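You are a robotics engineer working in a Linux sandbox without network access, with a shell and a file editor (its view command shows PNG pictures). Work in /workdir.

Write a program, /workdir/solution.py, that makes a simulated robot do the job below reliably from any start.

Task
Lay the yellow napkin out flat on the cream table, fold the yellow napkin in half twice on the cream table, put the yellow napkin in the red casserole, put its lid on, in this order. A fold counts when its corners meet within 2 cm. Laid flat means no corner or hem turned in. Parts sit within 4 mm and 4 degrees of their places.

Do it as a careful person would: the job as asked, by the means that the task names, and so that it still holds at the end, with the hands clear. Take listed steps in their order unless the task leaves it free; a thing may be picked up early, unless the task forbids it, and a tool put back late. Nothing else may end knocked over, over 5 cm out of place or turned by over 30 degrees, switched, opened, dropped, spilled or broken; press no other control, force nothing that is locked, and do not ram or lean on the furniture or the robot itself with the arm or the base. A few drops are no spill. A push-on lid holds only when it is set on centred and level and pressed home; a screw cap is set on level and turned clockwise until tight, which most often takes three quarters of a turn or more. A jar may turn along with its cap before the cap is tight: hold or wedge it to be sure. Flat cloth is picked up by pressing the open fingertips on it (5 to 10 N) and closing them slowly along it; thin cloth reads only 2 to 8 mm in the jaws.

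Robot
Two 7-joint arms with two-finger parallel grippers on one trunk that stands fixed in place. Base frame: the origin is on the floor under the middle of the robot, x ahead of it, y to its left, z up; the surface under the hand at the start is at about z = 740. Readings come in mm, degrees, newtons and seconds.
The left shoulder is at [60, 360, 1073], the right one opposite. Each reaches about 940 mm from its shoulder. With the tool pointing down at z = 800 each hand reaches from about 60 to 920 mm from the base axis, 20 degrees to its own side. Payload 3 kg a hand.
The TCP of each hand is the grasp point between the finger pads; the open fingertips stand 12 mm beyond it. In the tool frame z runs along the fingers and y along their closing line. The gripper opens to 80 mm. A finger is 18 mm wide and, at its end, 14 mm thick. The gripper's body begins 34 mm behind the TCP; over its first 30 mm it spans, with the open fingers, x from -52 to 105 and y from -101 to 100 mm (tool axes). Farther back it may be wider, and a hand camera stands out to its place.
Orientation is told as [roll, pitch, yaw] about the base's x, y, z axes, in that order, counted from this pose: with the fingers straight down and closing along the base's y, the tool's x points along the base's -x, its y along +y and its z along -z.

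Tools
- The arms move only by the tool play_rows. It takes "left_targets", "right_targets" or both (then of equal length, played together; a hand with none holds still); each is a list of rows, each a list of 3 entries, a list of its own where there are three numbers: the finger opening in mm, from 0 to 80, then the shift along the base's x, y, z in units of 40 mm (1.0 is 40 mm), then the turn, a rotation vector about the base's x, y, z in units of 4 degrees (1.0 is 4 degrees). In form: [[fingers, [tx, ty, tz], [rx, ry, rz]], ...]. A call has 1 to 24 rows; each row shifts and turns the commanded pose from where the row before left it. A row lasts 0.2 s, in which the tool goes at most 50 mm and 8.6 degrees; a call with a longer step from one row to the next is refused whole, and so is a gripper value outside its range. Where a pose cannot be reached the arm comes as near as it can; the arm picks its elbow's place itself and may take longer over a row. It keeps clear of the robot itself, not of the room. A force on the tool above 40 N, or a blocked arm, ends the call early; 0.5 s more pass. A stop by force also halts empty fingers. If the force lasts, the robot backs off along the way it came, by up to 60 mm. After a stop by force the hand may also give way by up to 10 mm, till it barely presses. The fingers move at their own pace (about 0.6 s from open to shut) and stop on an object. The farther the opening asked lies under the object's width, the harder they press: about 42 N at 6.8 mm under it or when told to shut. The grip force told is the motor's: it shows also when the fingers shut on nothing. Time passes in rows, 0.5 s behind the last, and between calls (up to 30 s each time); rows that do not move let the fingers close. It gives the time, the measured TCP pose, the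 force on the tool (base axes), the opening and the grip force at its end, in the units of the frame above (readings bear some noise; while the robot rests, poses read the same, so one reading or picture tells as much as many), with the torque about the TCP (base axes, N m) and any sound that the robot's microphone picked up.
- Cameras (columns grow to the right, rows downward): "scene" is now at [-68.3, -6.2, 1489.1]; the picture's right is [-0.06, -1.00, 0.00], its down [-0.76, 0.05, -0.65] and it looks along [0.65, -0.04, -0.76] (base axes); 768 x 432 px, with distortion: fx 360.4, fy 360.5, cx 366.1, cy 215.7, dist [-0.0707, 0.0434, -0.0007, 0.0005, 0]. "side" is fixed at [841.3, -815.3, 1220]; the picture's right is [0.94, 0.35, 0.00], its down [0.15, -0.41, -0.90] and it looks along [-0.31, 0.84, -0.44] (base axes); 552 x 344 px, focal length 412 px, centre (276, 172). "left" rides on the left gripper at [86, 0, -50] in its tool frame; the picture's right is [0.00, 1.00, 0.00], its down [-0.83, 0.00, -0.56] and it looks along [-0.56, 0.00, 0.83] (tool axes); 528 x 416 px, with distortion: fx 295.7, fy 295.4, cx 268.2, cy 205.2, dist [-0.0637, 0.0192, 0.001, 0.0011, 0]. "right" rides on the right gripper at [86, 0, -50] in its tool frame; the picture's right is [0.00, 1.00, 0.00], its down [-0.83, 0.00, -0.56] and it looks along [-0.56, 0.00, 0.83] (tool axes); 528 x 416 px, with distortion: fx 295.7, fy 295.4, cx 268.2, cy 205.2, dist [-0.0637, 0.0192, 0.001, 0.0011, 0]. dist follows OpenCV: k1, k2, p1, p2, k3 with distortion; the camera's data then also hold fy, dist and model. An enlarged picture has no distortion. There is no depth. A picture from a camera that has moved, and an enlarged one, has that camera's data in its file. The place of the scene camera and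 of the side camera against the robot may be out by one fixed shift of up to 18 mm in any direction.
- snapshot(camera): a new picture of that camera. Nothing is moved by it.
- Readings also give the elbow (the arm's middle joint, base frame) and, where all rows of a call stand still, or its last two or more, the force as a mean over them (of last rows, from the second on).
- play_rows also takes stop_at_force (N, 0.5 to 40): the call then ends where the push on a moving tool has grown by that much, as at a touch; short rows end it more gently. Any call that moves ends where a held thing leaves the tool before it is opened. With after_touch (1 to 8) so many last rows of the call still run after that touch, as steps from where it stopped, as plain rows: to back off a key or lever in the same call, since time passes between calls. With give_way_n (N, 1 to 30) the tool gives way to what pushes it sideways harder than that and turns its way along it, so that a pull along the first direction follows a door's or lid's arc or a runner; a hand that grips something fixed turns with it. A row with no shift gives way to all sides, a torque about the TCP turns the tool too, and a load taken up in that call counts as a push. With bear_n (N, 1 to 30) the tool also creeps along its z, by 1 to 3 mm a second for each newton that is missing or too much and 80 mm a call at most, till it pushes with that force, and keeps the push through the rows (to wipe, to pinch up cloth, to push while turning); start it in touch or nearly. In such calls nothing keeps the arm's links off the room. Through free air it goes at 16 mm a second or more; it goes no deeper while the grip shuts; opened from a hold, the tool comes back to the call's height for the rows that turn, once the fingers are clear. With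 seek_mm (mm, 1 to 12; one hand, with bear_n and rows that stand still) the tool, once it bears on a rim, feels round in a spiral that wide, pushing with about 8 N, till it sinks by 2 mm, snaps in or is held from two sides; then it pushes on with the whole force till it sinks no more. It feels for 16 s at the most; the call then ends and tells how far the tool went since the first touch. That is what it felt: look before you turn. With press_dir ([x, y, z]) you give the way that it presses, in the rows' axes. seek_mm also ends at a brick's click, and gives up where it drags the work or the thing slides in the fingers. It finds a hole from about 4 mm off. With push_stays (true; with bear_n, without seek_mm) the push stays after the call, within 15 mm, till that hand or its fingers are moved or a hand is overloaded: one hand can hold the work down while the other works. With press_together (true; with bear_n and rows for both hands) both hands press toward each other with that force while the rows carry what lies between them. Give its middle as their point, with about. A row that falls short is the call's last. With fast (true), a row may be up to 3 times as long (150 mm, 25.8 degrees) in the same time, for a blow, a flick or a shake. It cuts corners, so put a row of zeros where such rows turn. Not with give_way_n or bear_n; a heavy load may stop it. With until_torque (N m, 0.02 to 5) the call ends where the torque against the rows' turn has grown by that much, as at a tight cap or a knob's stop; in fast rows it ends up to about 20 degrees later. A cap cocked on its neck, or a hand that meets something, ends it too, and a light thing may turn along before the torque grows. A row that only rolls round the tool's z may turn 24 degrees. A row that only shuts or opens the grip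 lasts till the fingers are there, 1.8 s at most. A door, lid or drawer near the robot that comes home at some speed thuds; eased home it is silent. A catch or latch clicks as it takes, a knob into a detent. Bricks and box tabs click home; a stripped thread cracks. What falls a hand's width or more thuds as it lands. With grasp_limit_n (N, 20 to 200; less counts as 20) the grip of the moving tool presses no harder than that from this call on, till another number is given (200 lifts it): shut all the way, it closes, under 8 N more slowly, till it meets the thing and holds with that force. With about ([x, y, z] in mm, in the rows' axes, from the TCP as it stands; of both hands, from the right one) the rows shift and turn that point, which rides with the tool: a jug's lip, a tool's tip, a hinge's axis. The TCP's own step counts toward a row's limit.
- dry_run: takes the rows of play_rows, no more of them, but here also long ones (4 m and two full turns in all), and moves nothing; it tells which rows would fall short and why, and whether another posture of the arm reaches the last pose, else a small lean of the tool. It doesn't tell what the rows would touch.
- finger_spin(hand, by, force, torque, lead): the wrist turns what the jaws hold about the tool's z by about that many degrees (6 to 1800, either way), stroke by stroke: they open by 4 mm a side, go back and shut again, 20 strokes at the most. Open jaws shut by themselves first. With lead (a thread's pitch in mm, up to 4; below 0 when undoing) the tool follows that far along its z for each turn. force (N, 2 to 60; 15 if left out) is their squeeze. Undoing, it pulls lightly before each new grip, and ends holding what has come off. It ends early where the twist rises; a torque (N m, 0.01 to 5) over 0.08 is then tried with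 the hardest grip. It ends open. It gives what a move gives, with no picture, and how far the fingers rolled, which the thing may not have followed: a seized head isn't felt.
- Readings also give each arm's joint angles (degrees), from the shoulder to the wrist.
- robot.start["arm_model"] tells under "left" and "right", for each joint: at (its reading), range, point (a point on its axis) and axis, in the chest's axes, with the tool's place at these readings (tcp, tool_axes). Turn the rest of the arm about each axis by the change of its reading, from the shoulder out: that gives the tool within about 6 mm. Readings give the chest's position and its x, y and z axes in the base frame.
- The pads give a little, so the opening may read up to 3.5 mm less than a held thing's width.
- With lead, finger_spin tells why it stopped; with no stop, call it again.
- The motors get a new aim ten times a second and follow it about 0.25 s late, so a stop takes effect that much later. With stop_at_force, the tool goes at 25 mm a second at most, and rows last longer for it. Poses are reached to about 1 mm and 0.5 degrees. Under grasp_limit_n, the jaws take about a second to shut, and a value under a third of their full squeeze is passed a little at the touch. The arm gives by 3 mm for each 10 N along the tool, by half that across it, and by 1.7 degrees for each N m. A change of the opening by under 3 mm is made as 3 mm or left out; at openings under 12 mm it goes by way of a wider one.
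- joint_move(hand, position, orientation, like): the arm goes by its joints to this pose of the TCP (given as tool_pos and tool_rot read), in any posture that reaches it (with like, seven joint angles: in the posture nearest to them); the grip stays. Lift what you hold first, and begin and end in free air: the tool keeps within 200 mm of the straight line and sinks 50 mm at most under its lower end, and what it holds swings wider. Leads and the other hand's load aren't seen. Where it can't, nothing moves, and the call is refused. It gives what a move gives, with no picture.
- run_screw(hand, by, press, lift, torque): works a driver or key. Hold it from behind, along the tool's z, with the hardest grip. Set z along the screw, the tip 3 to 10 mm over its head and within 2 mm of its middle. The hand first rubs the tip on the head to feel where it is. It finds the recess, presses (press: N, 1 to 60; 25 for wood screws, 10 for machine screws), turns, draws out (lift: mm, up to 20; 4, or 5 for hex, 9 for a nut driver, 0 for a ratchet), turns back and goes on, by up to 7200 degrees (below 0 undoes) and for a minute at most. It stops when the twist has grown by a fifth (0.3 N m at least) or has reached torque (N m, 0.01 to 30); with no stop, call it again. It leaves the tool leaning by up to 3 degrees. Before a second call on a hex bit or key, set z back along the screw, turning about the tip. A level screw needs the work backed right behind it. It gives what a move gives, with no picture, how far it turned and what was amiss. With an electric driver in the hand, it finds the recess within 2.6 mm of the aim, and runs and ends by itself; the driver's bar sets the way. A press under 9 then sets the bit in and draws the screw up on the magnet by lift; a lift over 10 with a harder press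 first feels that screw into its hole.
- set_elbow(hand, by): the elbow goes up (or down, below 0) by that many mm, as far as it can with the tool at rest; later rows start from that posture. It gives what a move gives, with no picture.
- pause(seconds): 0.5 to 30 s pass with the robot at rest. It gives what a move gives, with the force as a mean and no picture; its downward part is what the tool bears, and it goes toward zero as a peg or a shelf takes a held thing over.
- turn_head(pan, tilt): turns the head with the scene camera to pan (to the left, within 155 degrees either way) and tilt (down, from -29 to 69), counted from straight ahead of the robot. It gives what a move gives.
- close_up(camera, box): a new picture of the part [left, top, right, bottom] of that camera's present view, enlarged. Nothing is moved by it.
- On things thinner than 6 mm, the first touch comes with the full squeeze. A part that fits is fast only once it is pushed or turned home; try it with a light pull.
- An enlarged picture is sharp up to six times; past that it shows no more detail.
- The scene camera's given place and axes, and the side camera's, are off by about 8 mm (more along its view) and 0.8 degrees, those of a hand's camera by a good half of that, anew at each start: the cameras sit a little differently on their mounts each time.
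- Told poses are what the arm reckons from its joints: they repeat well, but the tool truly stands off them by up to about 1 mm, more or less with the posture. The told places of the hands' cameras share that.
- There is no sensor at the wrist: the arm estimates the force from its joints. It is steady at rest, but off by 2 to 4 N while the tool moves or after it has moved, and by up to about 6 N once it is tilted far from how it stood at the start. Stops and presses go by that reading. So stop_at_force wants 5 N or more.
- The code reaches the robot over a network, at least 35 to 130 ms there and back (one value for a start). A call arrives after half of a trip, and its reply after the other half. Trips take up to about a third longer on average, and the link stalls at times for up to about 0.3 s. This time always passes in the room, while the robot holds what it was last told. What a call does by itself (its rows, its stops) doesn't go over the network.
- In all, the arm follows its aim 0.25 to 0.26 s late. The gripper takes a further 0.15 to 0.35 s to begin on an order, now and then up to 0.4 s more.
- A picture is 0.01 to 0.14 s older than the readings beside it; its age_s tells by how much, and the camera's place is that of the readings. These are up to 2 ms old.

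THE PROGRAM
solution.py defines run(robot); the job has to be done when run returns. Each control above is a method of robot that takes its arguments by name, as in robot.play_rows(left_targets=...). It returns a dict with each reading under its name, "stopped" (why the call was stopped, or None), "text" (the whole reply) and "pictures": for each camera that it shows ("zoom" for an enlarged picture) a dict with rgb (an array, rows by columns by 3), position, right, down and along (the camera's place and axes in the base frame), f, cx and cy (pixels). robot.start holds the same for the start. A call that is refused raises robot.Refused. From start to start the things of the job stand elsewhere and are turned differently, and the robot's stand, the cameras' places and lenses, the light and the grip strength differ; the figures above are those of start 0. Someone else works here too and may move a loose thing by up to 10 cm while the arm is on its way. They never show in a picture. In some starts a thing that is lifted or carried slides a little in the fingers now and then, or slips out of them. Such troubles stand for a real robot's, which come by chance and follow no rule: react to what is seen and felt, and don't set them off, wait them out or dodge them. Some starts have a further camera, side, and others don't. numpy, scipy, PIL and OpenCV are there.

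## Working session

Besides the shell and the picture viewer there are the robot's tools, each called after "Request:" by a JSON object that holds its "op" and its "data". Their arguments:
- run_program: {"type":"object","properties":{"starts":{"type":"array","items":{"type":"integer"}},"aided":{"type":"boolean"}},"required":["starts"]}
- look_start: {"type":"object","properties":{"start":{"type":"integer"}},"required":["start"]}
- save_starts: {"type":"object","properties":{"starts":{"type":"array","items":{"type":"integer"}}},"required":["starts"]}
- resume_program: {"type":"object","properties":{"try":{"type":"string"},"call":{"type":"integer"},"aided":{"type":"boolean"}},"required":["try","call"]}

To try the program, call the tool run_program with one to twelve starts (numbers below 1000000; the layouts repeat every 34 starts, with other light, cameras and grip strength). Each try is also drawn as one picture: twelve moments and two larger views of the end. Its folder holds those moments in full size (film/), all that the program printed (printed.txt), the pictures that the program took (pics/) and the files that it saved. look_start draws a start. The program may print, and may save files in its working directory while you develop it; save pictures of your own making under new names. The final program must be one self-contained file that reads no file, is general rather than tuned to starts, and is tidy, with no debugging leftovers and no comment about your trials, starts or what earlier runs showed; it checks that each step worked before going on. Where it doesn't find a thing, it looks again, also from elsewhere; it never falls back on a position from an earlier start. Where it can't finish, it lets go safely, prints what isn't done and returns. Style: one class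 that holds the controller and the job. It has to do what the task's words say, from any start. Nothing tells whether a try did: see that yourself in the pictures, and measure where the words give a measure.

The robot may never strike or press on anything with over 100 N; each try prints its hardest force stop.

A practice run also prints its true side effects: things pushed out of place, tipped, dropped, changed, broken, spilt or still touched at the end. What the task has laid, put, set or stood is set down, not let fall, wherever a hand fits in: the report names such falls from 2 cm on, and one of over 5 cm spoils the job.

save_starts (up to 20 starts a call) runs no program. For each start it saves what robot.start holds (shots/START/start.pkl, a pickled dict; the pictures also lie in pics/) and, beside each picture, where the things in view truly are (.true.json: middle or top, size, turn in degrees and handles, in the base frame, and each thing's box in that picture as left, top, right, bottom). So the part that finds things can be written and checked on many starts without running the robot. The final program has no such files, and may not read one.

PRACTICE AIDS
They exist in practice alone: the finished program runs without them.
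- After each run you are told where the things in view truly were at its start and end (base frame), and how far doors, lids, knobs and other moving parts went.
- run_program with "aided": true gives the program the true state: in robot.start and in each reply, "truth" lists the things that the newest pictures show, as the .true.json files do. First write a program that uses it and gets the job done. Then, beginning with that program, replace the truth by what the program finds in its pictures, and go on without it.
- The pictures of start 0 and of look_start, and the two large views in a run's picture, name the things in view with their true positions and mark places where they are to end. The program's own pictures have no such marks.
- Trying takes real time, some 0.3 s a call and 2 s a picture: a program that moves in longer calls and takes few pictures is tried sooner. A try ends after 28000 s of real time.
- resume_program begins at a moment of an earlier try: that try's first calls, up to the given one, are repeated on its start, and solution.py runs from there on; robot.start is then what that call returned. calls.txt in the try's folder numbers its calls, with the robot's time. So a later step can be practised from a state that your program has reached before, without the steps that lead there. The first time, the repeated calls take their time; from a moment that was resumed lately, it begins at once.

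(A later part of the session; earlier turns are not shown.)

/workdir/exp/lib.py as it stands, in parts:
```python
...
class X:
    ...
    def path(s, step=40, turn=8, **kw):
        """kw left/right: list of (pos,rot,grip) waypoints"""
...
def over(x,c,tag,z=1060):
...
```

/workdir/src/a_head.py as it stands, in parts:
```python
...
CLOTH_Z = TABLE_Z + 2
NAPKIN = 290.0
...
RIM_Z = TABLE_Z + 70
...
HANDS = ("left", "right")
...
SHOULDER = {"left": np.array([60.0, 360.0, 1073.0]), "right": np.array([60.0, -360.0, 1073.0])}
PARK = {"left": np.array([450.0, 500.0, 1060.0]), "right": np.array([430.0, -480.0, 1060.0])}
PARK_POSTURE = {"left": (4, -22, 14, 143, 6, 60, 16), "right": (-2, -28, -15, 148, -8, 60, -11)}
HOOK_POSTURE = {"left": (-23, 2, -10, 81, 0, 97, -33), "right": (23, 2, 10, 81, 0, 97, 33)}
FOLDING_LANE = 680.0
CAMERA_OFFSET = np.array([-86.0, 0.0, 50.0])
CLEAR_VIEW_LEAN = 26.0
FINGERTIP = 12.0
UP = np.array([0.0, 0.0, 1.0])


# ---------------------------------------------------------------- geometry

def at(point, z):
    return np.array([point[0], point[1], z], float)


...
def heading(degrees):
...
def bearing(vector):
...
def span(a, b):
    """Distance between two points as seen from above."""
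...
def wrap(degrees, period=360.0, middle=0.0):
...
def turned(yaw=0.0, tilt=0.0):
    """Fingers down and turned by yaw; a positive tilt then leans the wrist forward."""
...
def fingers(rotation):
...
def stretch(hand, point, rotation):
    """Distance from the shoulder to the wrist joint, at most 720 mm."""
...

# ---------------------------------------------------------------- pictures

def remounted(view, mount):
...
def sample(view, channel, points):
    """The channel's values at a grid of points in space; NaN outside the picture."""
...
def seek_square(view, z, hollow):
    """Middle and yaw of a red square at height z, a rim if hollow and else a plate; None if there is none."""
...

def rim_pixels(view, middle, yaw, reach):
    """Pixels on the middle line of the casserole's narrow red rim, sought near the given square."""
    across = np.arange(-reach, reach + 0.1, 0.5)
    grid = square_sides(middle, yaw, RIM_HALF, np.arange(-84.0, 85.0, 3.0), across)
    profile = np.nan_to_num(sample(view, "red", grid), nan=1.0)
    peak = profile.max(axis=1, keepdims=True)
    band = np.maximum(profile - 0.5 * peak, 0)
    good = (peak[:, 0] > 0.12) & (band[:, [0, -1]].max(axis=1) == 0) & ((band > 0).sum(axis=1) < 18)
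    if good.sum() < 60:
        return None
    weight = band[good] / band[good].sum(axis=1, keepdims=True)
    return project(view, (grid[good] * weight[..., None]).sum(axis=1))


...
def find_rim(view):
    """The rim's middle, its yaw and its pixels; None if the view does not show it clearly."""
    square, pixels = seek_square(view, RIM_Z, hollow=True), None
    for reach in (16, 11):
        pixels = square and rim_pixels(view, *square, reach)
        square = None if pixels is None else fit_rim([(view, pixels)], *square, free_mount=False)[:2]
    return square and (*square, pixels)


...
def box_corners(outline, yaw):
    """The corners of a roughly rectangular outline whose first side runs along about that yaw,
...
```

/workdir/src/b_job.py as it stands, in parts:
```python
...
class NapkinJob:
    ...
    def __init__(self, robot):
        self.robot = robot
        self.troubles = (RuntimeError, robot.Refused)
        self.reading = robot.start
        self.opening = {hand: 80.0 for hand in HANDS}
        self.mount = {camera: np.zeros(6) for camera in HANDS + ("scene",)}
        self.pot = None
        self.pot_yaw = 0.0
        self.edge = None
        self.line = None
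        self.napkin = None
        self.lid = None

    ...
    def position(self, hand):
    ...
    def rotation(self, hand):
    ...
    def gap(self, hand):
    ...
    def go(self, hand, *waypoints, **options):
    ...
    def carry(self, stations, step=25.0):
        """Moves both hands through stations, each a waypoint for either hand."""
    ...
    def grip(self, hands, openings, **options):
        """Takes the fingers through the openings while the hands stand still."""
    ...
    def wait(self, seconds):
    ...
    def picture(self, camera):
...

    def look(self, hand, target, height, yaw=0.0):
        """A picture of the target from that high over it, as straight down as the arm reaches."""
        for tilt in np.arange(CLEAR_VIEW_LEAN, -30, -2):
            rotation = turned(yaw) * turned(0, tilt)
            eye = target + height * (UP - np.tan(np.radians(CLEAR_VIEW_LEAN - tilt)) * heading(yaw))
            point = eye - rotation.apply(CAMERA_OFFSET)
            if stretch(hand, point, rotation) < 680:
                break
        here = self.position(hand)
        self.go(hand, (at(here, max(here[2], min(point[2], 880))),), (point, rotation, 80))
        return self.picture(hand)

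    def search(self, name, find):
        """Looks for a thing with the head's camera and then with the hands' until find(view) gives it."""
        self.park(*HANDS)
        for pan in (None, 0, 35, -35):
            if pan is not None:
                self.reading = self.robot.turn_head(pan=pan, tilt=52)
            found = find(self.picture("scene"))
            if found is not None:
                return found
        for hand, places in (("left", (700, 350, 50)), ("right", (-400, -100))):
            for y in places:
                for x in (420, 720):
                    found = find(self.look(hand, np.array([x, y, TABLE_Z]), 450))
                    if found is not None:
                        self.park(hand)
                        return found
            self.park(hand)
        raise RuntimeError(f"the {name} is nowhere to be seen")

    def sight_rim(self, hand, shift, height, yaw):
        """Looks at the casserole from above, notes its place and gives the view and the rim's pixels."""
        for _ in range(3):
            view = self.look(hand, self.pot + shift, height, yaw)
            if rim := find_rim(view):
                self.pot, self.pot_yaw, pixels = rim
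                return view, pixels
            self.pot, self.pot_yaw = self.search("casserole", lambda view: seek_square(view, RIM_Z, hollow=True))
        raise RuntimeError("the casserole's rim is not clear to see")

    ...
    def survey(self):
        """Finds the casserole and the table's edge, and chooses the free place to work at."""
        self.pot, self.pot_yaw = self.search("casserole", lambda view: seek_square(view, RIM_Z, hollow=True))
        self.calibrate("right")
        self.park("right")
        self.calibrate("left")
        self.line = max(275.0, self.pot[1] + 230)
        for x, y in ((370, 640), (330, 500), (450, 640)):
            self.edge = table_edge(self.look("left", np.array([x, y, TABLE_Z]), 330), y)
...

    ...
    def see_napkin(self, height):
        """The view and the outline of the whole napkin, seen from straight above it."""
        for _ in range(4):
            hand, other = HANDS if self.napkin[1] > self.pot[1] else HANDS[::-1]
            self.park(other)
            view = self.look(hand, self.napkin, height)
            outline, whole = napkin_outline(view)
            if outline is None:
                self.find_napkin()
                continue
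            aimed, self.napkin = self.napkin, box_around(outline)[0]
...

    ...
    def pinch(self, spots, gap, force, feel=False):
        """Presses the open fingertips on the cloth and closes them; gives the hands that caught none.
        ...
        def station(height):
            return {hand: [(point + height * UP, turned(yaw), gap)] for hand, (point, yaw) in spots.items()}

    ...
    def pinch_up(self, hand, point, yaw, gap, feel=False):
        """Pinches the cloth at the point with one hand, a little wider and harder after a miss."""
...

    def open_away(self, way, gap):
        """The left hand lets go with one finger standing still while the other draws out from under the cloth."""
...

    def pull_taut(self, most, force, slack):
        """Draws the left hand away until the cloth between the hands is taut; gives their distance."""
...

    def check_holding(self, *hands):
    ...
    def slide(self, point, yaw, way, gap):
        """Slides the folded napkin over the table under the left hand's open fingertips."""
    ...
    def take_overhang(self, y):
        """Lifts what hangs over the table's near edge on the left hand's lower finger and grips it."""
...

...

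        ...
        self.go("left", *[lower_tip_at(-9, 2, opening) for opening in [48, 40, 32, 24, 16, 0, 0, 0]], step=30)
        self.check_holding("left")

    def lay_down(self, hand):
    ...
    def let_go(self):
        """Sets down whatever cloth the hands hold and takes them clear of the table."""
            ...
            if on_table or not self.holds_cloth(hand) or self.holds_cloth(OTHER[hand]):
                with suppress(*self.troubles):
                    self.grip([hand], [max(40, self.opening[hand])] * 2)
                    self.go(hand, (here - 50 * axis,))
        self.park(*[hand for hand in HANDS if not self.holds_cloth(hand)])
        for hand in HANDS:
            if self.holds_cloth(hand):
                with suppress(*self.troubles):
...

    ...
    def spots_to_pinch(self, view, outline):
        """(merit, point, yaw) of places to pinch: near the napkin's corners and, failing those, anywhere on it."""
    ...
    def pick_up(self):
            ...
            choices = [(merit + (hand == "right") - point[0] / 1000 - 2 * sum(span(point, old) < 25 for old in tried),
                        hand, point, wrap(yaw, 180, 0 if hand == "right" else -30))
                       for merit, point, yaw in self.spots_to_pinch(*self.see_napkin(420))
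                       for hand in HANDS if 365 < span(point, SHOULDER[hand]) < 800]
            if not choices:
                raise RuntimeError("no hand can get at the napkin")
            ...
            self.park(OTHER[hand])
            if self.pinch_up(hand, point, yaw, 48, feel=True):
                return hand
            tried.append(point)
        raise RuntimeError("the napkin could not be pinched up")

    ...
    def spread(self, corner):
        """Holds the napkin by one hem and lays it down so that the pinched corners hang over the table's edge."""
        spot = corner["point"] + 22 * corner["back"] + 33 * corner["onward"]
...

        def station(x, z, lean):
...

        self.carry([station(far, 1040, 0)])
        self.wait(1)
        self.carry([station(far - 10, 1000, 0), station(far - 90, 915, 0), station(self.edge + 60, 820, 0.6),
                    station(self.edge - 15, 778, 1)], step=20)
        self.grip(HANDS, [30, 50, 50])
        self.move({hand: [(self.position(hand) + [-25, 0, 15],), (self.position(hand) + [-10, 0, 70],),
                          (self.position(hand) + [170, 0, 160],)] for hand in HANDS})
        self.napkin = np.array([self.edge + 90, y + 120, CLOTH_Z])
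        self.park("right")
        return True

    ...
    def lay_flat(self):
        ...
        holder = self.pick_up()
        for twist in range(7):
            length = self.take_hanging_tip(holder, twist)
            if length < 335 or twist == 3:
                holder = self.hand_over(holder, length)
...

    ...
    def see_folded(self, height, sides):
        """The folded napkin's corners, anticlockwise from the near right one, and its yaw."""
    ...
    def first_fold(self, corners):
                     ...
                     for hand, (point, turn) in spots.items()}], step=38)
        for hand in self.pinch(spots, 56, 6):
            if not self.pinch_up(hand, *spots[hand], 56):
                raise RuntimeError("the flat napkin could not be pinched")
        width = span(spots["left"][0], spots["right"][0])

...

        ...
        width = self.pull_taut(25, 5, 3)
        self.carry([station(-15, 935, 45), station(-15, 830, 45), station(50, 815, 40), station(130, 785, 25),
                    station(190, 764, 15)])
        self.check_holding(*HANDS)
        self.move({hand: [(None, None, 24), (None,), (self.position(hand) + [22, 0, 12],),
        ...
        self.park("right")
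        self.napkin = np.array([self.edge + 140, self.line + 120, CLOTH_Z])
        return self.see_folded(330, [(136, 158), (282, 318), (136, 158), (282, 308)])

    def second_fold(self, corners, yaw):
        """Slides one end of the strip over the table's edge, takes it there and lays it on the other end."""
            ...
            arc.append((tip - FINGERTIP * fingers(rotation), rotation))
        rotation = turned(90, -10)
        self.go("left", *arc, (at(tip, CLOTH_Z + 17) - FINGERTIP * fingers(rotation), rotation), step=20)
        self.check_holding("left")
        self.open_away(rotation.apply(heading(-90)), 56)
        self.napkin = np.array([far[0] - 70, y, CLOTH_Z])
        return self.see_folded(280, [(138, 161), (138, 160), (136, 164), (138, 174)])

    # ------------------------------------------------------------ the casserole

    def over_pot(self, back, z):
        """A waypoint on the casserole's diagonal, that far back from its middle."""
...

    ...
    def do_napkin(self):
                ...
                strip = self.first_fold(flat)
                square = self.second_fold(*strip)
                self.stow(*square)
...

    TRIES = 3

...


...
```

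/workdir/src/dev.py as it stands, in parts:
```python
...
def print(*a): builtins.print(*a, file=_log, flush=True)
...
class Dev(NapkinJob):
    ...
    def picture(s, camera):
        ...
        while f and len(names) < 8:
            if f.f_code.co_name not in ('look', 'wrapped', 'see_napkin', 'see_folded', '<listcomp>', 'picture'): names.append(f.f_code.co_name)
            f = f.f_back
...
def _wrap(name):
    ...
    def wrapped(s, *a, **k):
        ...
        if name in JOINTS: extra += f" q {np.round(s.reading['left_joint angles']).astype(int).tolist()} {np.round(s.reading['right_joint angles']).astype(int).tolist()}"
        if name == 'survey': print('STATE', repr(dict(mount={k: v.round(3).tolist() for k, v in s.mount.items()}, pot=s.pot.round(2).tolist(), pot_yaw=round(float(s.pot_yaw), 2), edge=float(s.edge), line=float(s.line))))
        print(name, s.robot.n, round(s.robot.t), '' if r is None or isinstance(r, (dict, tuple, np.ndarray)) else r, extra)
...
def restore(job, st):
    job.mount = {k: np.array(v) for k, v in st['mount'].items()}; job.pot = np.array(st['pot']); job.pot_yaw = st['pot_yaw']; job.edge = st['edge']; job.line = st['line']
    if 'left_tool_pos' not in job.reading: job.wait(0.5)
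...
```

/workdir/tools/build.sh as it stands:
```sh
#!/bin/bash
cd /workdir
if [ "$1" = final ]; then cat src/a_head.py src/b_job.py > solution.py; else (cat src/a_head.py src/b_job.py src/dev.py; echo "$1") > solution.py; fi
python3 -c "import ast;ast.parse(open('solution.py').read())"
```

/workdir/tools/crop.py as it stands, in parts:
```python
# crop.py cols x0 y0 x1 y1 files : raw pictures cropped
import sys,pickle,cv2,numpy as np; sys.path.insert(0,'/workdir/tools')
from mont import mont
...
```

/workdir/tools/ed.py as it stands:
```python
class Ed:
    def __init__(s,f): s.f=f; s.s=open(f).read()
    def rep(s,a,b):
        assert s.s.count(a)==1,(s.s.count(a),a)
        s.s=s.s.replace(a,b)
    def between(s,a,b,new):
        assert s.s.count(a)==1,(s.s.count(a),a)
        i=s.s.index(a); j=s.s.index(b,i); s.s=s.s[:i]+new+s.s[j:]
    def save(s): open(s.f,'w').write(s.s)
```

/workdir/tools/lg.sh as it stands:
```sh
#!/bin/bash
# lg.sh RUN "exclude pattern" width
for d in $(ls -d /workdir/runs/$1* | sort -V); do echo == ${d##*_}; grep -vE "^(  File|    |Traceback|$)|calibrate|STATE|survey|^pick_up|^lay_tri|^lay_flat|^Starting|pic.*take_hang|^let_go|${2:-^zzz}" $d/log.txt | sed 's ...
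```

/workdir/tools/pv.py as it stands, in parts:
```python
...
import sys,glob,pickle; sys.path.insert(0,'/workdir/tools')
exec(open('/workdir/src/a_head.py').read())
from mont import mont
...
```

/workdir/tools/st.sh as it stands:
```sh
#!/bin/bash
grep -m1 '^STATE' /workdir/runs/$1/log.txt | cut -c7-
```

View /workdir/view/m0.png

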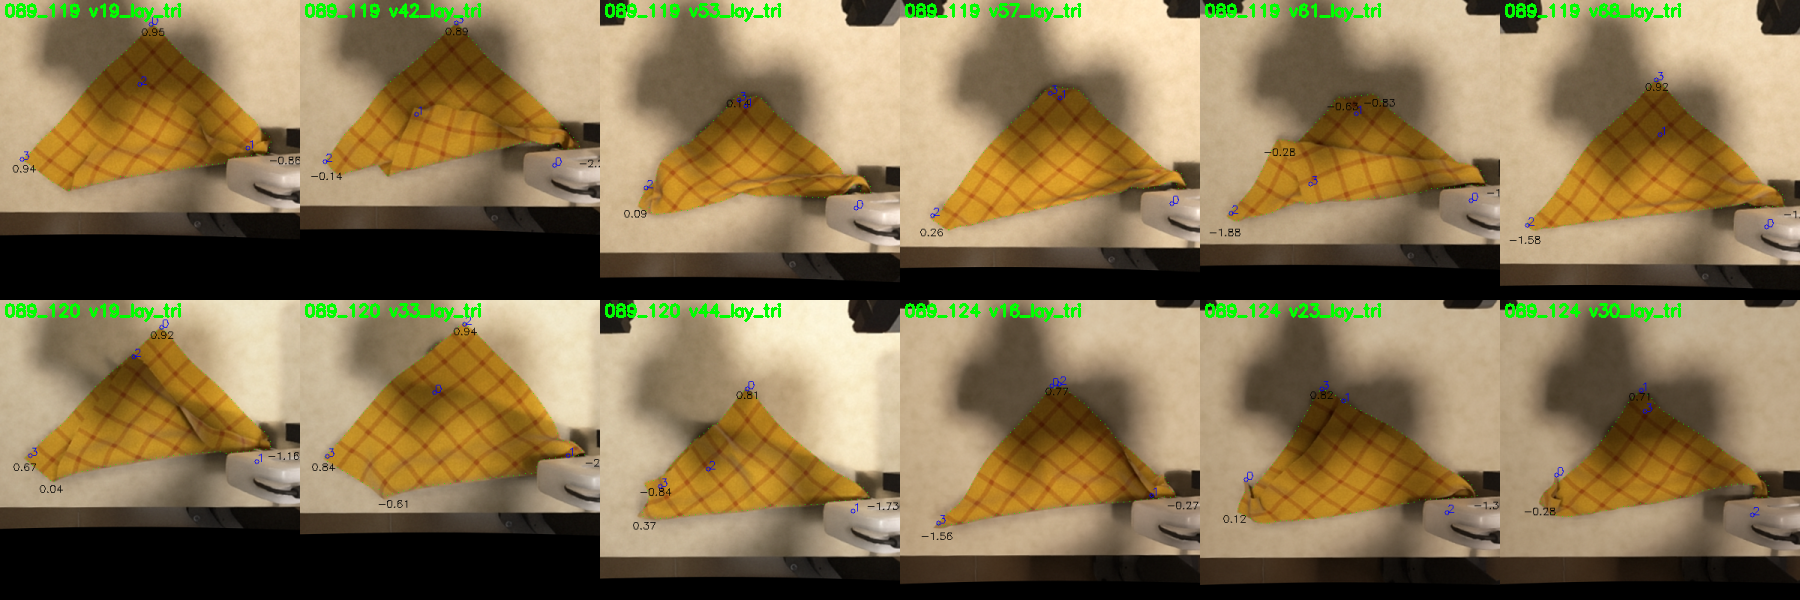

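```bash
cd /workdir && cat > /tmp/e4.py <<'E'
import sys; sys.path.insert(0,'/workdir/tools')
from ed import Ed
e=Ed('/workdir/src/a_head.py')
e.rep('"left": np.array([450.0, 500.0, 1060.0])','"left": np.array([430.0, 590.0, 1060.0])')
e.rep('"left": (4, -22, 14, 143, 6, 60, 16)','"left": (12, -18, 18, 139, 7, 60, 28)')
e.rep('''# ---------------------------------------------------------------- pictures
''','''def level_tips(hand, point, yaw):
    """Fingers down at that yaw and leaned about their closing line as far as the reach calls for,
    so that both tips touch the table alike; None if no such lean will do."""
    leaned = (turned(yaw) * turned(0, tilt) for tilt in sorted(range(-20, 21, 2), key=abs))
    return next((rotation for rotation in leaned if 310 < stretch(hand, point + 20 * UP, rotation) < 692), None)


# ---------------------------------------------------------------- pictures
''')
e.rep('''def rim_pixels(''','''def seek_rim(view):
    return seek_square(view, RIM_Z, hollow=True)


def rim_pixels(''')
e.rep('square, pixels = seek_square(view, RIM_Z, hollow=True), None','square, pixels = seek_rim(view), None')
e.save()
e=Ed('/workdir/src/b_job.py')
e.s=e.s.replace('lambda view: seek_square(view, RIM_Z, hollow=True))','seek_rim)')
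e.rep('''    def look(self, hand''','''    def glance(self, pan):
        """A picture from the head, turned that far to the left."""
        self.reading = self.robot.turn_head(pan=pan, tilt=50)
        return self.picture("scene")

    def look(self, hand''')
e.rep('''        for pan in (None, 0, 35, -35):
            if pan is not None:
                self.reading = self.robot.turn_head(pan=pan, tilt=52)
            found = find(self.picture("scene"))
''','''        for pan in (0, 35, -35):
            found = find(self.glance(pan))
''')
e.rep('''(point + height * UP, turned(yaw), gap)] for hand, (point, yaw) in spots.items()}''','''(point + height * UP, level_tips(hand, point, yaw) or turned(yaw), gap)]
                    for hand, (point, yaw) in spots.items()}''')
e.between('    def open_away(self','    def pull_taut','')
e.rep('''        rotation = turned(90, -10)
        self.go("left", *arc, (at(tip, CLOTH_Z + 17) - FINGERTIP * fingers(rotation), rotation), step=20)
        self.check_holding("left")
        self.open_away(rotation.apply(heading(-90)), 56)
''','''        self.go("left", *arc, (tip + (FINGERTIP - 1) * UP, turned(90)), step=20)
        self.check_holding("left")
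        self.grip(["left"], [20, 45, 70, 70])
        self.go("left", (self.position("left") + 60 * UP,), step=15)
''')
e.rep('''wrap(yaw, 180, 0 if hand == "right" else -30))
                       for merit, point, yaw in self.spots_to_pinch(*self.see_napkin(420))
                       for hand in HANDS if 365 < span(point, SHOULDER[hand]) < 800]
''','''wrap(yaw, 180, bearing(point - SHOULDER[hand])))
                       for merit, point, yaw in self.spots_to_pinch(*self.see_napkin(420))
                       for hand in HANDS if level_tips(hand, point, yaw) is not None]
''')
e.rep('''            if self.pinch_up(hand, point, yaw, 48, feel=True):
                return hand
            tried.append(point)
''','''            with suppress(*self.troubles):
                if self.pinch_up(hand, point, yaw, 48, feel=True):
                    return hand
            self.let_go()
            tried.append(point)
''')
e.rep('''        self.wait(1)
        self.carry([station(far - 10, 1000, 0)''','''        self.wait(1)
        sheet = np.stack(np.broadcast_arrays(far, np.arange(y - 70, y + 330, 4), np.arange(720, 1080, 4)[:, None]), axis=-1)
        if 16 * (sample(self.glance(15), "yellow", sheet) > 0.16).sum() < 0.57 * NAPKIN ** 2:
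            self.carry([station(far - 40, 1150, 0)])
            self.grip(["left"], [50] * 3)
            self.go("left", (self.position("left") + [0, 90, 30],))
            return False
        self.carry([station(far - 10, 1000, 0)''')
e.rep('"""Holds the napkin by one hem and lays it down so that the pinched corners hang over the table\'s edge."""','''"""Holds the napkin by one hem and, if it hangs as a whole sheet, lays it down so that the pinched
        corners hang over the table's edge. Else it is left to the right hand."""''')
e.rep('if length < 335 or twist == 3:','if length < 300 or twist in (2, 5):')
e.rep('for twist in range(7):','for twist in range(8):')
e.rep('''        for hand in self.pinch(spots, 56, 6):
            if not self.pinch_up(hand, *spots[hand], 56):
                raise RuntimeError("the flat napkin could not be pinched")
''','''        if self.pinch(spots, 56, 7):
            raise RuntimeError("the flat napkin could not be pinched")
''')
e.rep('''        self.carry([station(-15, 935, 45), station(-15, 830, 45), station(50, 815, 40), station(130, 785, 25),
                    station(190, 764, 15)])
''','''        end = max(190.0, 490 - self.edge)
        self.carry([station(-15, 935, 45), station(-15, 830, 45), station(50, 815, 40), station(130, 785, 25),
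                    station(end, 764, 15)])
''')
e.rep('np.array([self.edge + 140, self.line + 120, CLOTH_Z])','np.array([self.edge + end - 50, self.line + 120, CLOTH_Z])')
e.between('        for _ in range(4):\n            self.go("left", self.over_pot(97, 1000)','        self.check_holding("left")\n        self.go("left", *[self.over_pot','''        for _ in range(4):
            self.go("left", self.over_pot(97, 1000), step=25)
            self.wait(1)
            seen = seek_rim(self.glance(0))
            if seen is None or span(seen[0] + self.head_error, self.pot) < 18:
                break
            self.pot, self.pot_yaw = seen[0] + self.head_error, seen[1]
''')
e.rep('''        self.line = max(275.0''','''        self.head_error = self.pot - self.search("casserole", seek_rim)[0]
        self.line = max(275.0''')
e.rep('''        self.pot_yaw = 0.0
''','''        self.pot_yaw = 0.0
        self.head_error = None
''')
e.save()
e=Ed('/workdir/src/dev.py')
e.rep("edge=float(s.edge), line=float(s.line))","edge=float(s.edge), line=float(s.line), head_error=s.head_error.round(1).tolist())")
e.rep("job.line = st['line']","job.line = st['line']; job.head_error = np.array(st.get('head_error', [0, 0, 0.]))")
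e.rep("'see_folded',","'see_folded', 'glance',")
e.save()
E
python3 /tmp/e4.py; grep -n "second_fold" runs/089_start120/log.txt | cut -c1-60 | head -4; sed -n '120,129p' runs/089_start120/calls.txt; cat > /tmp/rel.py <<'E'
def DEV(job):
    restore(job, STATE)
    def P(): job.picture('left'); print(job.position('left'), job.gap('left'), job.reading['left_force'])
    P()
    tip = job.position('left') + FINGERTIP * fingers(job.rotation('left'))
    job.go('left', (at(tip, CLOTH_Z + 19 + FINGERTIP), turned(90)), step=20); P()
    job.grip(["left"], [20, 45, 70, 70]); P()
    job.go("left", (job.position("left") + 60 * UP,), step=15)
    job.look('left', np.array([440, 680, 742.]), 280)
E
tools/build.sh "STATE=$(tools/st.sh 084_start114)
$(cat /tmp/rel.py)"
```

```text
25:  pic 23 call 113 second_fold open 0.48 top 755 pair 10 a
27:  pic 24 call 119 second_fold open 0.47 top 755 pair 10 a
30:  pic 25 call 130 second_fold open 0.26 top 773 pair 25 a
32:FAIL second_fold 130 273 RuntimeError("the fold's corners
120 252.4 s play_rows
121 254.3 s play_rows
122 256.1 s play_rows
123 258.2 s play_rows
124 263.7 s play_rows
125 265.0 s play_rows
126 266.6 s play_rows
127 267.9 s play_rows
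128 269.5 s pause
129 273.2 s play_rows
```

Request:
{"op": "resume_program", "data": {"try": "084_start114", "call": 102, "aided": true}}

```text
start 114: the program ran to its end; ended at 240 s after 8 calls; force stops 0; side effects: none; picture: runs/091_start114/film.png
truly, at the start (base frame, mm): yellow napkin middle [650.0, -231.0, 746.0], its own corners [[575.0, -235.0, 741.0], [475.0, -328.0, 742.0], [660.0, -168.0, 743.0], [842.0, -163.0, 750.0]], 52% lying open; cream table top [647.0, 395.0, 740.0], turned -90.0 degrees; hot box top [415.0, 30.0, 748.0], turned -90.0 degrees; red casserole lid middle [721.0, 108.0, 763.0], turned -87.0 degrees; red casserole middle [415.0, 30.0, 775.0], turned -90.0 degrees
truly, at the end (base frame, mm): yellow napkin middle [446.0, 677.0, 744.0], its own corners [[516.0, 603.0, 742.0], [517.0, 609.0, 742.0], [509.0, 609.0, 741.0], [511.0, 605.0, 744.0]], 27% lying open; cream table top [647.0, 395.0, 740.0], turned -90.0 degrees; hot box top [415.0, 30.0, 748.0], turned -90.0 degrees; red casserole lid middle [721.0, 108.0, 763.0], turned -87.0 degrees
```

```bash
cd /workdir; cat runs/091*/log.txt | cut -c1-170 | tail -n +2; tools/build.sh "STATE=$(tools/st.sh 089_start120)
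$(cat /tmp/rel.py)"
```

```text
  pic 1 call 1 P open 0.27 top 779 pair 6 all 35 oc [[503, 606, 771], [514, 610, 743], [509, 609, 741], [500, 610, 775]]
[482.9 669.  770.6] 2.1 [0.4, -1.2, -1.6]
  pic 2 call 3 P open 0.27 top 787 pair 6 all 52 oc [[491, 605, 785], [514, 610, 742], [509, 609, 741], [488, 610, 787]]
[477.3 668.  772.9] 2.1 [2.5, -0.8, -0.4]
  pic 3 call 5 P open 0.27 top 768 pair 6 all 9 oc [[516, 603, 742], [517, 609, 742], [509, 609, 741], [511, 605, 744]]
[477.2 668.3 772.9] 70.5 [3.0, -0.9, -0.3]
  pic 4 call 8 DEV open 0.27 top 768 pair 6 all 9 oc [[516, 603, 742], [517, 609, 742], [509, 609, 741], [511, 605, 744]]
```

```bash
cd /workdir && cat > /tmp/e5.py <<'E'
import sys; sys.path.insert(0,'/workdir/tools')
from ed import Ed
e=Ed('/workdir/src/b_job.py')
e.between('    def second_fold(self','    # ------------------------------------------------------------ the casserole','''    def line_up_strip(self, corners, yaw):
        """Slides the strip round until one end hangs over the table's edge; gives the two ends of its open side."""
        y = FOLDING_LANE
        self.slide(corners[[0, 3]].mean(axis=0) + 68 * heading(yaw) + 20 * heading(yaw + 90), yaw,
                   [([self.edge + 230, y - 90], 55), ([self.edge + 170, y], 90), ([self.edge - OVERHANG + 125, y], 90)], 80)
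        self.napkin = np.array([self.edge - OVERHANG + NAPKIN / 2, y, CLOTH_Z])
        for _ in range(5):
            near, far = box_corners(self.see_napkin(350)[1], 0)[0][:2]
            yaw = bearing(far - near)
            if abs(yaw) < 3 and abs(self.edge + NAPKIN - far[0] - OVERHANG) < 5:
                return near, far
            self.slide(far - 146 * heading(yaw) + 68 * heading(yaw + 90), yaw + 90,
                       [([self.edge - OVERHANG + 144, y], 90)], 80)
        raise RuntimeError("the strip does not lie square to the table's edge")

    def second_fold(self, near, far):
        """Takes the strip's overhanging end and lays it on the far end."""
        self.take_overhang(near[1] + 62)
        start, end = self.edge - 5, far[0] - OVERHANG - 3
        arc = []
        for share in np.arange(1, 9) / 8:
            rotation = turned(90, -75 + 105 * share)
            tip = np.array([start + (end - start) * (1 - np.cos(np.pi * share)) / 2, near[1] + 62 + (far - near)[1] * share,
                            CLOTH_Z + 20 * share + 0.4 * (end - start) * np.sin(np.pi * share)])
            arc.append((tip - FINGERTIP * fingers(rotation), rotation))
        self.go("left", *arc, (tip + (FINGERTIP - 1) * UP, turned(90)), step=20)
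        self.check_holding("left")
        self.grip(["left"], [20, 45, 70, 70])
        self.go("left", (self.position("left") + 60 * UP,), step=15)
        self.napkin = np.array([far[0] - 70, FOLDING_LANE, CLOTH_Z])
        return self.see_folded(280, [(138, 161), (138, 160), (136, 164), (138, 174)])

''')
e.rep('self.second_fold(*strip)','self.second_fold(*self.line_up_strip(*strip))')
e.save()
e=Ed('/workdir/src/a_head.py')
e.rep('FOLDING_LANE = 680.0\n','')
e.rep('''UP = np.array([0.0, 0.0, 1.0])
''','''UP = np.array([0.0, 0.0, 1.0])

# The second fold is made at this y, from an end that hangs this far over the table's edge.
FOLDING_LANE = 680.0
OVERHANG = 33.0
''')
e.save()
E
python3 /tmp/e5.py; tools/build.sh "def DEV(job):
    restore(job, $(tools/st.sh 089_start120))
    def P(): job.picture('left'); print(job.position('left'), job.gap('left'), job.reading['left_force'])
    ch = job.check_holding
    def chk(*h): P(); ch(*h)
    job.check_holding = chk
    job.second_fold(np.array([244,614,742.]), np.array([512,612,742.]))
"
```

```text
(no output)
```

Request:
{"op": "resume_program", "data": {"try": "089_start120", "call": 119, "aided": true}}

```text
start 120: the program ran to its end; ended at 274 s after 13 calls; force stops 0; side effects: none; picture: runs/092_start120/film.png
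truly, at the start (base frame, mm): yellow napkin middle [714.0, -292.0, 746.0], its own corners [[639.0, -286.0, 741.0], [533.0, -378.0, 741.0], [723.0, -228.0, 743.0], [912.0, -239.0, 749.0]], 54% lying open; cream table top [647.0, 345.0, 740.0], turned -90.0 degrees; hot box top [415.0, -20.0, 748.0], turned -90.0 degrees; red casserole lid middle [707.0, 17.0, 763.0], turned 179.0 degrees; red casserole middle [415.0, -20.0, 775.0], turned -90.0 degrees
truly, at the end (base frame, mm): yellow napkin middle [440.0, 682.0, 745.0], its own corners [[506.0, 613.0, 741.0], [498.0, 613.0, 742.0], [507.0, 614.0, 765.0], [446.0, 618.0, 745.0]], 26% lying open; cream table top [647.0, 345.0, 740.0], turned -90.0 degrees; hot box top [415.0, -20.0, 748.0], turned -90.0 degrees; red casserole lid middle [707.0, 17.0, 763.0], turned 179.0 degrees
```

```bash
cd /workdir; cat runs/092*/log.txt | cut -c1-170 | tail -n +2 | head -20;  python3 tools/pv.py 4 0 runs/089_start120/v24* runs/092*/v*
```

```text
  pic 1 call 5 P open 0.47 top 757 pair 48 all 300 oc [[506, 613, 741], [497, 613, 745], [207, 634, 751], [233, 626, 711]]
[232.9 675.6 746.1] 3.2 [0.1, -1.4, 4.7]
take_overhang 5 258  gaps 3.2 79.6 L [232.9 675.6 746.1] R [ 430.2 -479.5 1059.7]
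  pic 2 call 8 P open 0.25 top 794 pair 52 all 60 oc [[506, 613, 741], [498, 613, 746], [489, 630, 794], [449, 617, 760]]
[475.7 674.4 772.2] 2.9 [-3.6, -1.8, -3.1]
  pic 3 call 13 second_fold open 0.26 top 769 pair 52 all 64 oc [[506, 613, 741], [498, 613, 742], [507, 614, 765], [446, 618, 745]]
  box [[368, 606], [519, 616], [500, 763], [369, 761]] [151. 148. 131. 155.] 0.94
FAIL second_fold 13 274 RuntimeError("the fold's corners do not meet")
EXC econd_fold(np.array([244,614,742.]), np.array([512,612,742.]))
    ~~~~~~~~~~~~~~~^^^^^^^^^^^^^^^^^^^^^^^^^^^^^^^^^^^^^^^^^^^^^^^^^^^^
  File "solution.py", line 1156, in wrapped
    try: r = inner(s, *a, **k)
             ~~~~~^^^^^^^^^^^^
  File "solution.py", line 974, in second_fold
    return self.see_folded(280, [(138, 161), (138, 160), (136, 164), (138, 174)])
           ~~~~~~~~~~~~~~~^^^^^^^^^^^^^^^^^^^^^^^^^^^^^^^^^^^^^^^^^^^^^^^^^^^^^^^
  File "solution.py", line 914, in see_folded
    raise RuntimeError("the fold's corners do not meet")
RuntimeError: the fold's corners do not meet
```

View /workdir/view/m0.png

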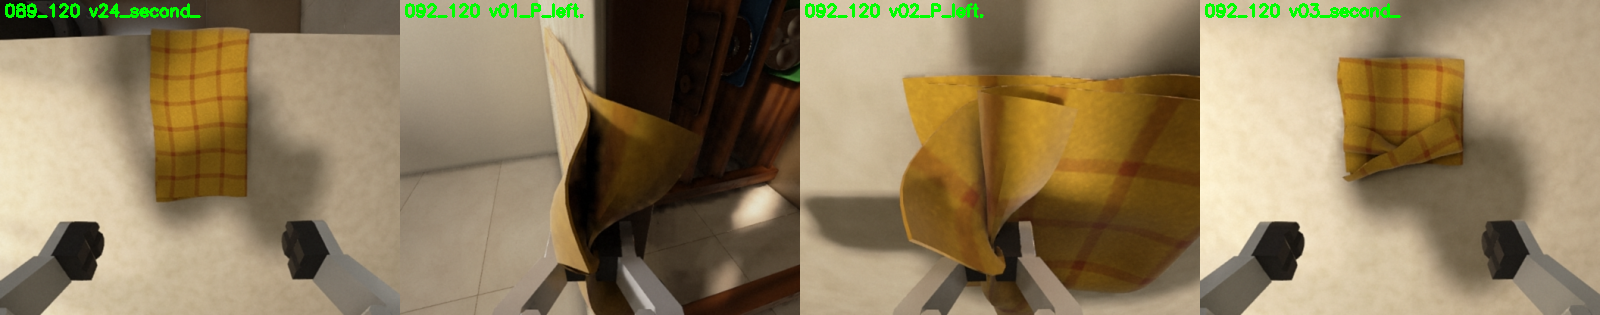

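```bash
cd /workdir && cat > /tmp/e6.py <<'E'
import sys; sys.path.insert(0,'/workdir/tools')
from ed import Ed
e=Ed('/workdir/src/b_job.py')
e.between('    def line_up_strip(self','        arc = []','''    def line_up_strip(self, corners, yaw):
        """Slides the strip round until one end hangs over the table's edge. Gives the two ends of its
        open side and how far that side hangs over."""
        y, open_side = FOLDING_LANE, span(corners[0], corners[3])
        goal = self.edge + (open_side + span(corners[1], corners[2])) / 2 - OVERHANG
        self.slide(corners[[0, 3]].mean(axis=0) + 68 * heading(yaw) + 20 * heading(yaw + 90), yaw,
                   [([self.edge + 230, y - 90], 55), ([self.edge + 170, y], 90), ([goal - 172, y], 90)], 80)
        self.napkin = np.array([goal - NAPKIN / 2, y, CLOTH_Z])
        for _ in range(5):
            near, far, far_fold, _ = box_corners(self.see_napkin(350)[1], 0)[0]
            end, yaw = (far + far_fold) / 2, bearing(far - near)
            if abs(yaw) < 3 and abs(end[0] - goal) < 4:
                return near, far, self.edge + open_side - far[0]
            self.slide(end - 146 * heading(yaw) - 6 * heading(yaw + 90), yaw + 90, [([goal - 147, y], 90)], 80)
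        raise RuntimeError("the strip does not lie square to the table's edge")

    def second_fold(self, near, far, overhang):
        """Takes the strip's overhanging end and lays its corners on those of the far end."""
        self.take_overhang(near[1] + 62)
        start, end = self.edge - 5, far[0] - overhang - 1
''')
e.rep('TRIES = 3','TRIES = 2')
e.save()
e=Ed('/workdir/src/a_head.py')
e.rep('OVERHANG = 33.0','OVERHANG = 35.0')
e.save()
E
python3 /tmp/e6.py; tools/build.sh ''; cat > tools/s.sh <<'E'
#!/bin/bash
# short summary of a run
/workdir/tools/lg.sh $1 "^pinch.*\[\]|^pull|^draw|pic.*(pick_u|lay_tri|draw_in|spread|line_up| stow)|^take_over|^first_fold|^second_fold|^lay_down${2:+|$2}" 230 | sed 's/ q \[.*//; s/ oc \[.*//; s/RuntimeError//; s/box \[\[.*\]\] /box /; s/ call [0-9]*//; s/open \(.*\) top/\1 top/; s/gaps//; s/take_hanging_tip/tip/' | cut -c1-150
E
chmod +x tools/s.sh
```

```text
(no output)
```

Request:
{"op": "run_program", "data": {"starts": [119,120,122,123,124,125], "aided": true}}

```text
start 119: the program ran to its end; ended at 546 s after 292 calls; force stops 0; side effects: none; picture: runs/093_start119/film.png
truly, at the start (base frame, mm): yellow napkin middle [605.0, -285.0, 746.0], its own corners [[531.0, -287.0, 741.0], [427.0, -380.0, 742.0], [619.0, -223.0, 742.0], [798.0, -218.0, 749.0]], 54% lying open; cream table top [647.0, 345.0, 740.0], turned -90.0 degrees; hot box top [415.0, -20.0, 748.0], turned -90.0 degrees; red casserole lid middle [733.0, 17.0, 763.0], turned -101.0 degrees; red casserole middle [415.0, -20.0, 775.0], turned -90.0 degrees
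truly, at the end (base frame, mm): yellow napkin middle [442.0, 394.0, 742.0], its own corners [[591.0, 549.0, 741.0], [294.0, 518.0, 743.0], [309.0, 335.0, 744.0], [593.0, 326.0, 741.0]], 84% lying open; cream table top [647.0, 345.0, 740.0], turned -90.0 degrees; hot box top [415.0, -20.0, 748.0], turned -90.0 degrees; red casserole lid middle [733.0, 17.0, 763.0], turned -101.0 degrees

start 120: the program ran to its end; ended at 369 s after 167 calls; force stops 0; side effects: none; picture: runs/093_start120/film.png
truly, at the start (base frame, mm): yellow napkin middle [714.0, -292.0, 746.0], its own corners [[639.0, -286.0, 741.0], [533.0, -378.0, 741.0], [723.0, -228.0, 743.0], [912.0, -239.0, 749.0]], 54% lying open; cream table top [647.0, 345.0, 740.0], turned -90.0 degrees; hot box top [415.0, -20.0, 748.0], turned -90.0 degrees; red casserole lid middle [707.0, 17.0, 763.0], turned 179.0 degrees; red casserole middle [415.0, -20.0, 775.0], turned -90.0 degrees
truly, at the end (base frame, mm): yellow napkin middle [419.0, -17.0, 758.0], its own corners [[475.0, -90.0, 749.0], [474.0, -80.0, 751.0], [473.0, -74.0, 752.0], [478.0, -87.0, 749.0]], 22% lying open; cream table top [647.0, 345.0, 740.0], turned -90.0 degrees; hot box top [415.0, -20.0, 748.0], turned -90.0 degrees; red casserole lid middle [416.0, -19.0, 824.0], turned -180.0 degrees

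start 122: the program ran to its end; ended at 398 s after 186 calls; force stops 0; side effects: none; picture: runs/093_start122/film.png
truly, at the start (base frame, mm): yellow napkin middle [664.0, -279.0, 746.0], its own corners [[581.0, -280.0, 741.0], [495.0, -388.0, 743.0], [684.0, -219.0, 742.0], [849.0, -196.0, 752.0]], 56% lying open; cream table top [647.0, 345.0, 740.0], turned -90.0 degrees; hot box top [415.0, -20.0, 748.0], turned -90.0 degrees; red casserole lid middle [751.0, 80.0, 763.0], turned -31.0 degrees; red casserole middle [415.0, -20.0, 775.0], turned -90.0 degrees
truly, at the end (base frame, mm): yellow napkin middle [418.0, -14.0, 758.0], its own corners [[469.0, -92.0, 749.0], [471.0, -85.0, 750.0], [470.0, -77.0, 754.0], [473.0, -87.0, 749.0]], 24% lying open; cream table top [647.0, 345.0, 740.0], turned -90.0 degrees; hot box top [415.0, -20.0, 748.0], turned -90.0 degrees; red casserole lid middle [416.0, -21.0, 824.0], turned 1.0 degrees

start 123: the program ran to its end; ended at 573 s after 273 calls; force stops 0; side effects: none; picture: runs/093_start123/film.png
truly, at the start (base frame, mm): yellow napkin middle [695.0, -236.0, 746.0], its own corners [[625.0, -239.0, 741.0], [523.0, -340.0, 742.0], [701.0, -169.0, 747.0], [887.0, -166.0, 749.0]], 54% lying open; cream table top [647.0, 395.0, 740.0], turned -90.0 degrees; hot box top [415.0, 30.0, 748.0], turned -90.0 degrees; red casserole lid middle [719.0, 99.0, 763.0], turned 153.0 degrees; red casserole middle [415.0, 30.0, 775.0], turned -90.0 degrees
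truly, at the end (base frame, mm): yellow napkin middle [415.0, 33.0, 758.0], its own corners [[474.0, -41.0, 749.0], [470.0, -34.0, 752.0], [468.0, -26.0, 752.0], [476.0, -40.0, 749.0]], 23% lying open; cream table top [647.0, 395.0, 740.0], turned -90.0 degrees; red casserole lid middle [415.0, 29.0, 824.0], turned -180.0 degrees

start 124: the program ran to its end; ended at 345 s after 162 calls; force stops 0; side effects: none; picture: runs/093_start124/film.png
truly, at the start (base frame, mm): yellow napkin middle [732.0, -225.0, 746.0], its own corners [[667.0, -249.0, 741.0], [575.0, -351.0, 742.0], [735.0, -163.0, 743.0], [906.0, -118.0, 749.0]], 55% lying open; cream table top [697.0, 395.0, 740.0], turned -90.0 degrees; hot box top [465.0, 30.0, 748.0], turned -90.0 degrees; red casserole lid middle [819.0, 113.0, 763.0], turned 107.0 degrees; red casserole middle [465.0, 30.0, 775.0], turned -90.0 degrees
truly, at the end (base frame, mm): yellow napkin middle [463.0, 34.0, 758.0], its own corners [[521.0, -38.0, 749.0], [521.0, -29.0, 750.0], [522.0, -24.0, 755.0], [523.0, -38.0, 749.0]], 24% lying open; cream table top [697.0, 395.0, 740.0], turned -90.0 degrees; hot box top [465.0, 30.0, 748.0], turned -90.0 degrees; red casserole lid middle [465.0, 30.0, 824.0], turned 90.0 degrees

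start 125: the program ran to its end; ended at 303 s after 193 calls; force stops 0; side effects: chapati cloth on the floor; picture: runs/093_start125/film.png
truly, at the start (base frame, mm): yellow napkin middle [615.0, -298.0, 746.0], its own corners [[543.0, -300.0, 741.0], [440.0, -396.0, 743.0], [624.0, -232.0, 748.0], [809.0, -233.0, 749.0]], 53% lying open; cream table top [647.0, 295.0, 740.0], turned -90.0 degrees; hot box top [415.0, -70.0, 748.0], turned -90.0 degrees; red casserole lid middle [707.0, 50.0, 763.0], turned -16.0 degrees; red casserole middle [415.0, -70.0, 775.0], turned -90.0 degrees
truly, at the end (base frame, mm): yellow napkin middle [251.0, 412.0, 10.0], its own corners [[249.0, 599.0, 1.0], [206.0, 415.0, 6.0], [198.0, 270.0, 17.0], [392.0, 453.0, 1.0]], 47% lying open; cream table top [647.0, 295.0, 740.0], turned -90.0 degrees; hot box top [415.0, -70.0, 748.0], turned -90.0 degrees; red casserole lid middle [707.0, 50.0, 763.0], turned -16.0 degrees
```

```bash
cd /workdir; tools/s.sh 093
```

```text
== start119
tip 52 81 372.2  1.7 2.0
tip 94 148 376.3  1.7 2.0
tip 114 189 381.5  1.7 2.0
hand_over 117 197 left 
tip 131 220 364.0  1.7 2.0
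spread 153 268 False 
tip 167 291 348.1  1.7 2.0
tip 188 332 361.1  1.7 2.0
hand_over 191 339 left 
FAIL tip 204 357 ('the left hand does not hold the napkin')
tip 235 418 270.7  2.0 2.0
hand_over 238 424 left 
tip 252 446 380.5  2.0 2.0
spread 275 509 True 
  pic 57 lay_flat 0.84 top 758 pair 223 all 355
FAIL lay_flat 286 538 ('the napkin does not lie flat')
EXC Traceback (most recentlast):
: too many tries went wrong
== start120
tip 52 86 370.7  1.7 2.3
spread 75 143 True 
  pic 20 lay_flat 1.0 top 753 pair 290 all 417
  pic 21 first_fold 0.51 top 752 pair 5 all 293
  box [151. 306. 147. 295.] 0.98
  box [292. 151. 306. 146.] 0.992
  box [285. 152. 293. 147.] 0.98
  pic 24 second_fold 0.26 top 774 pair 17 all 18
  box [156. 151. 141. 164.] 0.973
  pic 27 inpot 0.22 top 784 pair 6 all 16
stow 148 327  
find_lid 154 340  [707.4  17.5 756.5] [-1.7  0.3 -0.3] true {'centre': [707.0,17.0,763.0],'yaw': 179.0,'tilt': 0} pot [415.2 -19.  810. ] -0.1 [415.0,
release_lid 162 356  [415.7 -19.7 893.9]
find_lid 166 365  [416.9 -18.9 818.8] [ 0.1 -0.1 -0. ] true {'centre': [416.0,-19.0,824.0],'yaw': -180.0,'tilt': 0} pot [415.2 -19.  810. ] -0.1 [415.
put_lid_on 166 365  
== start122
tip 52 87 389.0  1.6 2.0
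spread 75 146 True 
  pic 20 lay_flat 1.0 top 745 pair 295 all 422
  pic 21 first_fold 0.52 top 754 pair 5 all 296
  box [148. 303. 147. 295.] 0.997
  box [289. 147. 299. 147.] 0.993
  pic 23 second_fold 0.27 top 765 pair 3 all 7
  box [155. 153. 154. 162.] 0.95
  pic 26 inpot 0.24 top 796 pair 9 all 16
stow 143 311  
find_lid 151 326  [751.1  79.9 756.7] [-31.2  -0.   -0.9] true {'centre': [751.0,80.0,763.0],'yaw': -31.0,'tilt': 0} pot [415.2 -21.  810. ] -0.0 [415
Trying the lid again: the knob is not in the fingers
release_lid 156 335  [751.2  79.9 833.9]
find_lid 160 339  [706.7  41.9 757.1] [-30.9   0.2  -0.8] true {'centre': [707.0,42.0,763.0],'yaw': -31.0,'tilt': 0} pot [415.2 -21.  810. ] -0.0 [415
STOP 164 347 stopped in row 5 (left hand): the held thing left the tool; the commanded pose is now the measured one
Trying the lid again: stopped in row 5 (left hand): the held thing left the tool; the commanded pose is now the measured one
release_lid 166 350  [702.9  41.8 920.6]
find_lid 173 368  [704.6  39.8 756.5] [-30.7   0.1  -0.8] true {'centre': [705.0,40.0,763.0],'yaw': -31.0,'tilt': 0} pot [415.2 -21.  810. ] -0.0 [415
release_lid 181 384  [415.2 -20.8 894.9]
find_lid 185 394  [415.7 -20.4 818.5] [ 0.9 -0.1  0.2] true {'centre': [416.0,-21.0,824.0],'yaw': 1.0,'tilt': 0} pot [415.2 -21.  810. ] -0.0 [415.0,-
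put_lid_on 185 394  
== start123
pinch 39 68 ['right']  80.1 0.0
tip 59 108 325.0  1.7 2.5
spread 81 158 False 
tip 103 191 331.7  1.7 2.2
spread 125 235 False 
tip 139 261 333.4  1.7 2.2
hand_over 142 269 left 
tip 164 301 367.4  1.7 1.7
spread 188 367 True 
  pic 39 lay_flat 1.0 top 746 pair 294 all 422
  pic 40 first_fold 0.52 top 753 pair 7 all 298
  box [150. 300. 146. 298.] 0.994
  box [288. 152. 293. 149.] 0.957
  pic 42 second_fold 0.27 top 766 pair 6 all 9
  box [154. 151. 150. 161.] 0.959
  pic 45 inpot 0.23 top 792 pair 8 all 16
stow 255 534  
find_lid 261 548  [717.1  98.9 756.7] [-27.1   0.8  -0.3] true {'centre': [719.0,99.0,763.0],'yaw': 153.0,'tilt': 0} pot [413.6  29.  810. ] 0.0 [415.
release_lid 269 566  [413.7  28.3 894.7]
find_lid 271 567  [414.5  28.2 819. ] [ 0.5 -0.1  0.6] true {'centre': [415.0,29.0,824.0],'yaw': -180.0,'tilt': 0} pot [413.6  29.  810. ] 0.0 [415.0,
put_lid_on 271 567  
== start124
tip 52 87 372.7  1.6 2.3
spread 75 150 True 
  pic 20 lay_flat 1.0 top 745 pair 295 all 421
  pic 21 first_fold 0.52 top 752 pair 5 all 297
  box [151. 301. 146. 293.] 0.992
  box [286. 149. 297. 149.] 0.981
  pic 23 second_fold 0.27 top 757 pair 4 all 5
  box [155. 152. 150. 161.] 0.951
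  pic 26 inpot 0.24 top 787 pair 7 all 15
stow 142 310  
find_lid 150 322  [818.  113.7 755.5] [17.3  0.   0.4] true {'centre': [819.0,113.0,763.0],'yaw': 107.0,'tilt': 0} pot [464.1  30.6 810. ] -0.1 [465.0
release_lid 158 338  [459.8  33.8 892.6]
find_lid 160 341  [464.5  30.1 818.1] [ 0.5 -0.3  0.5] true {'centre': [465.0,30.0,824.0],'yaw': 90.0,'tilt': 0} pot [464.1  30.6 810. ] -0.1 [465.0,3
put_lid_on 160 341  
== start125
pinch 39 61 ['right']  80.0 0.0
tip 92 140 344.8  2.0 12.1
spread 115 199 True 
FAIL draw_in 148 246 ('the napkin is nowhere to be seen')
FAIL pick_up 187 297 ('the napkin is nowhere to be seen')
EXC Traceback (most recentlast):
: too many tries went wrong
```

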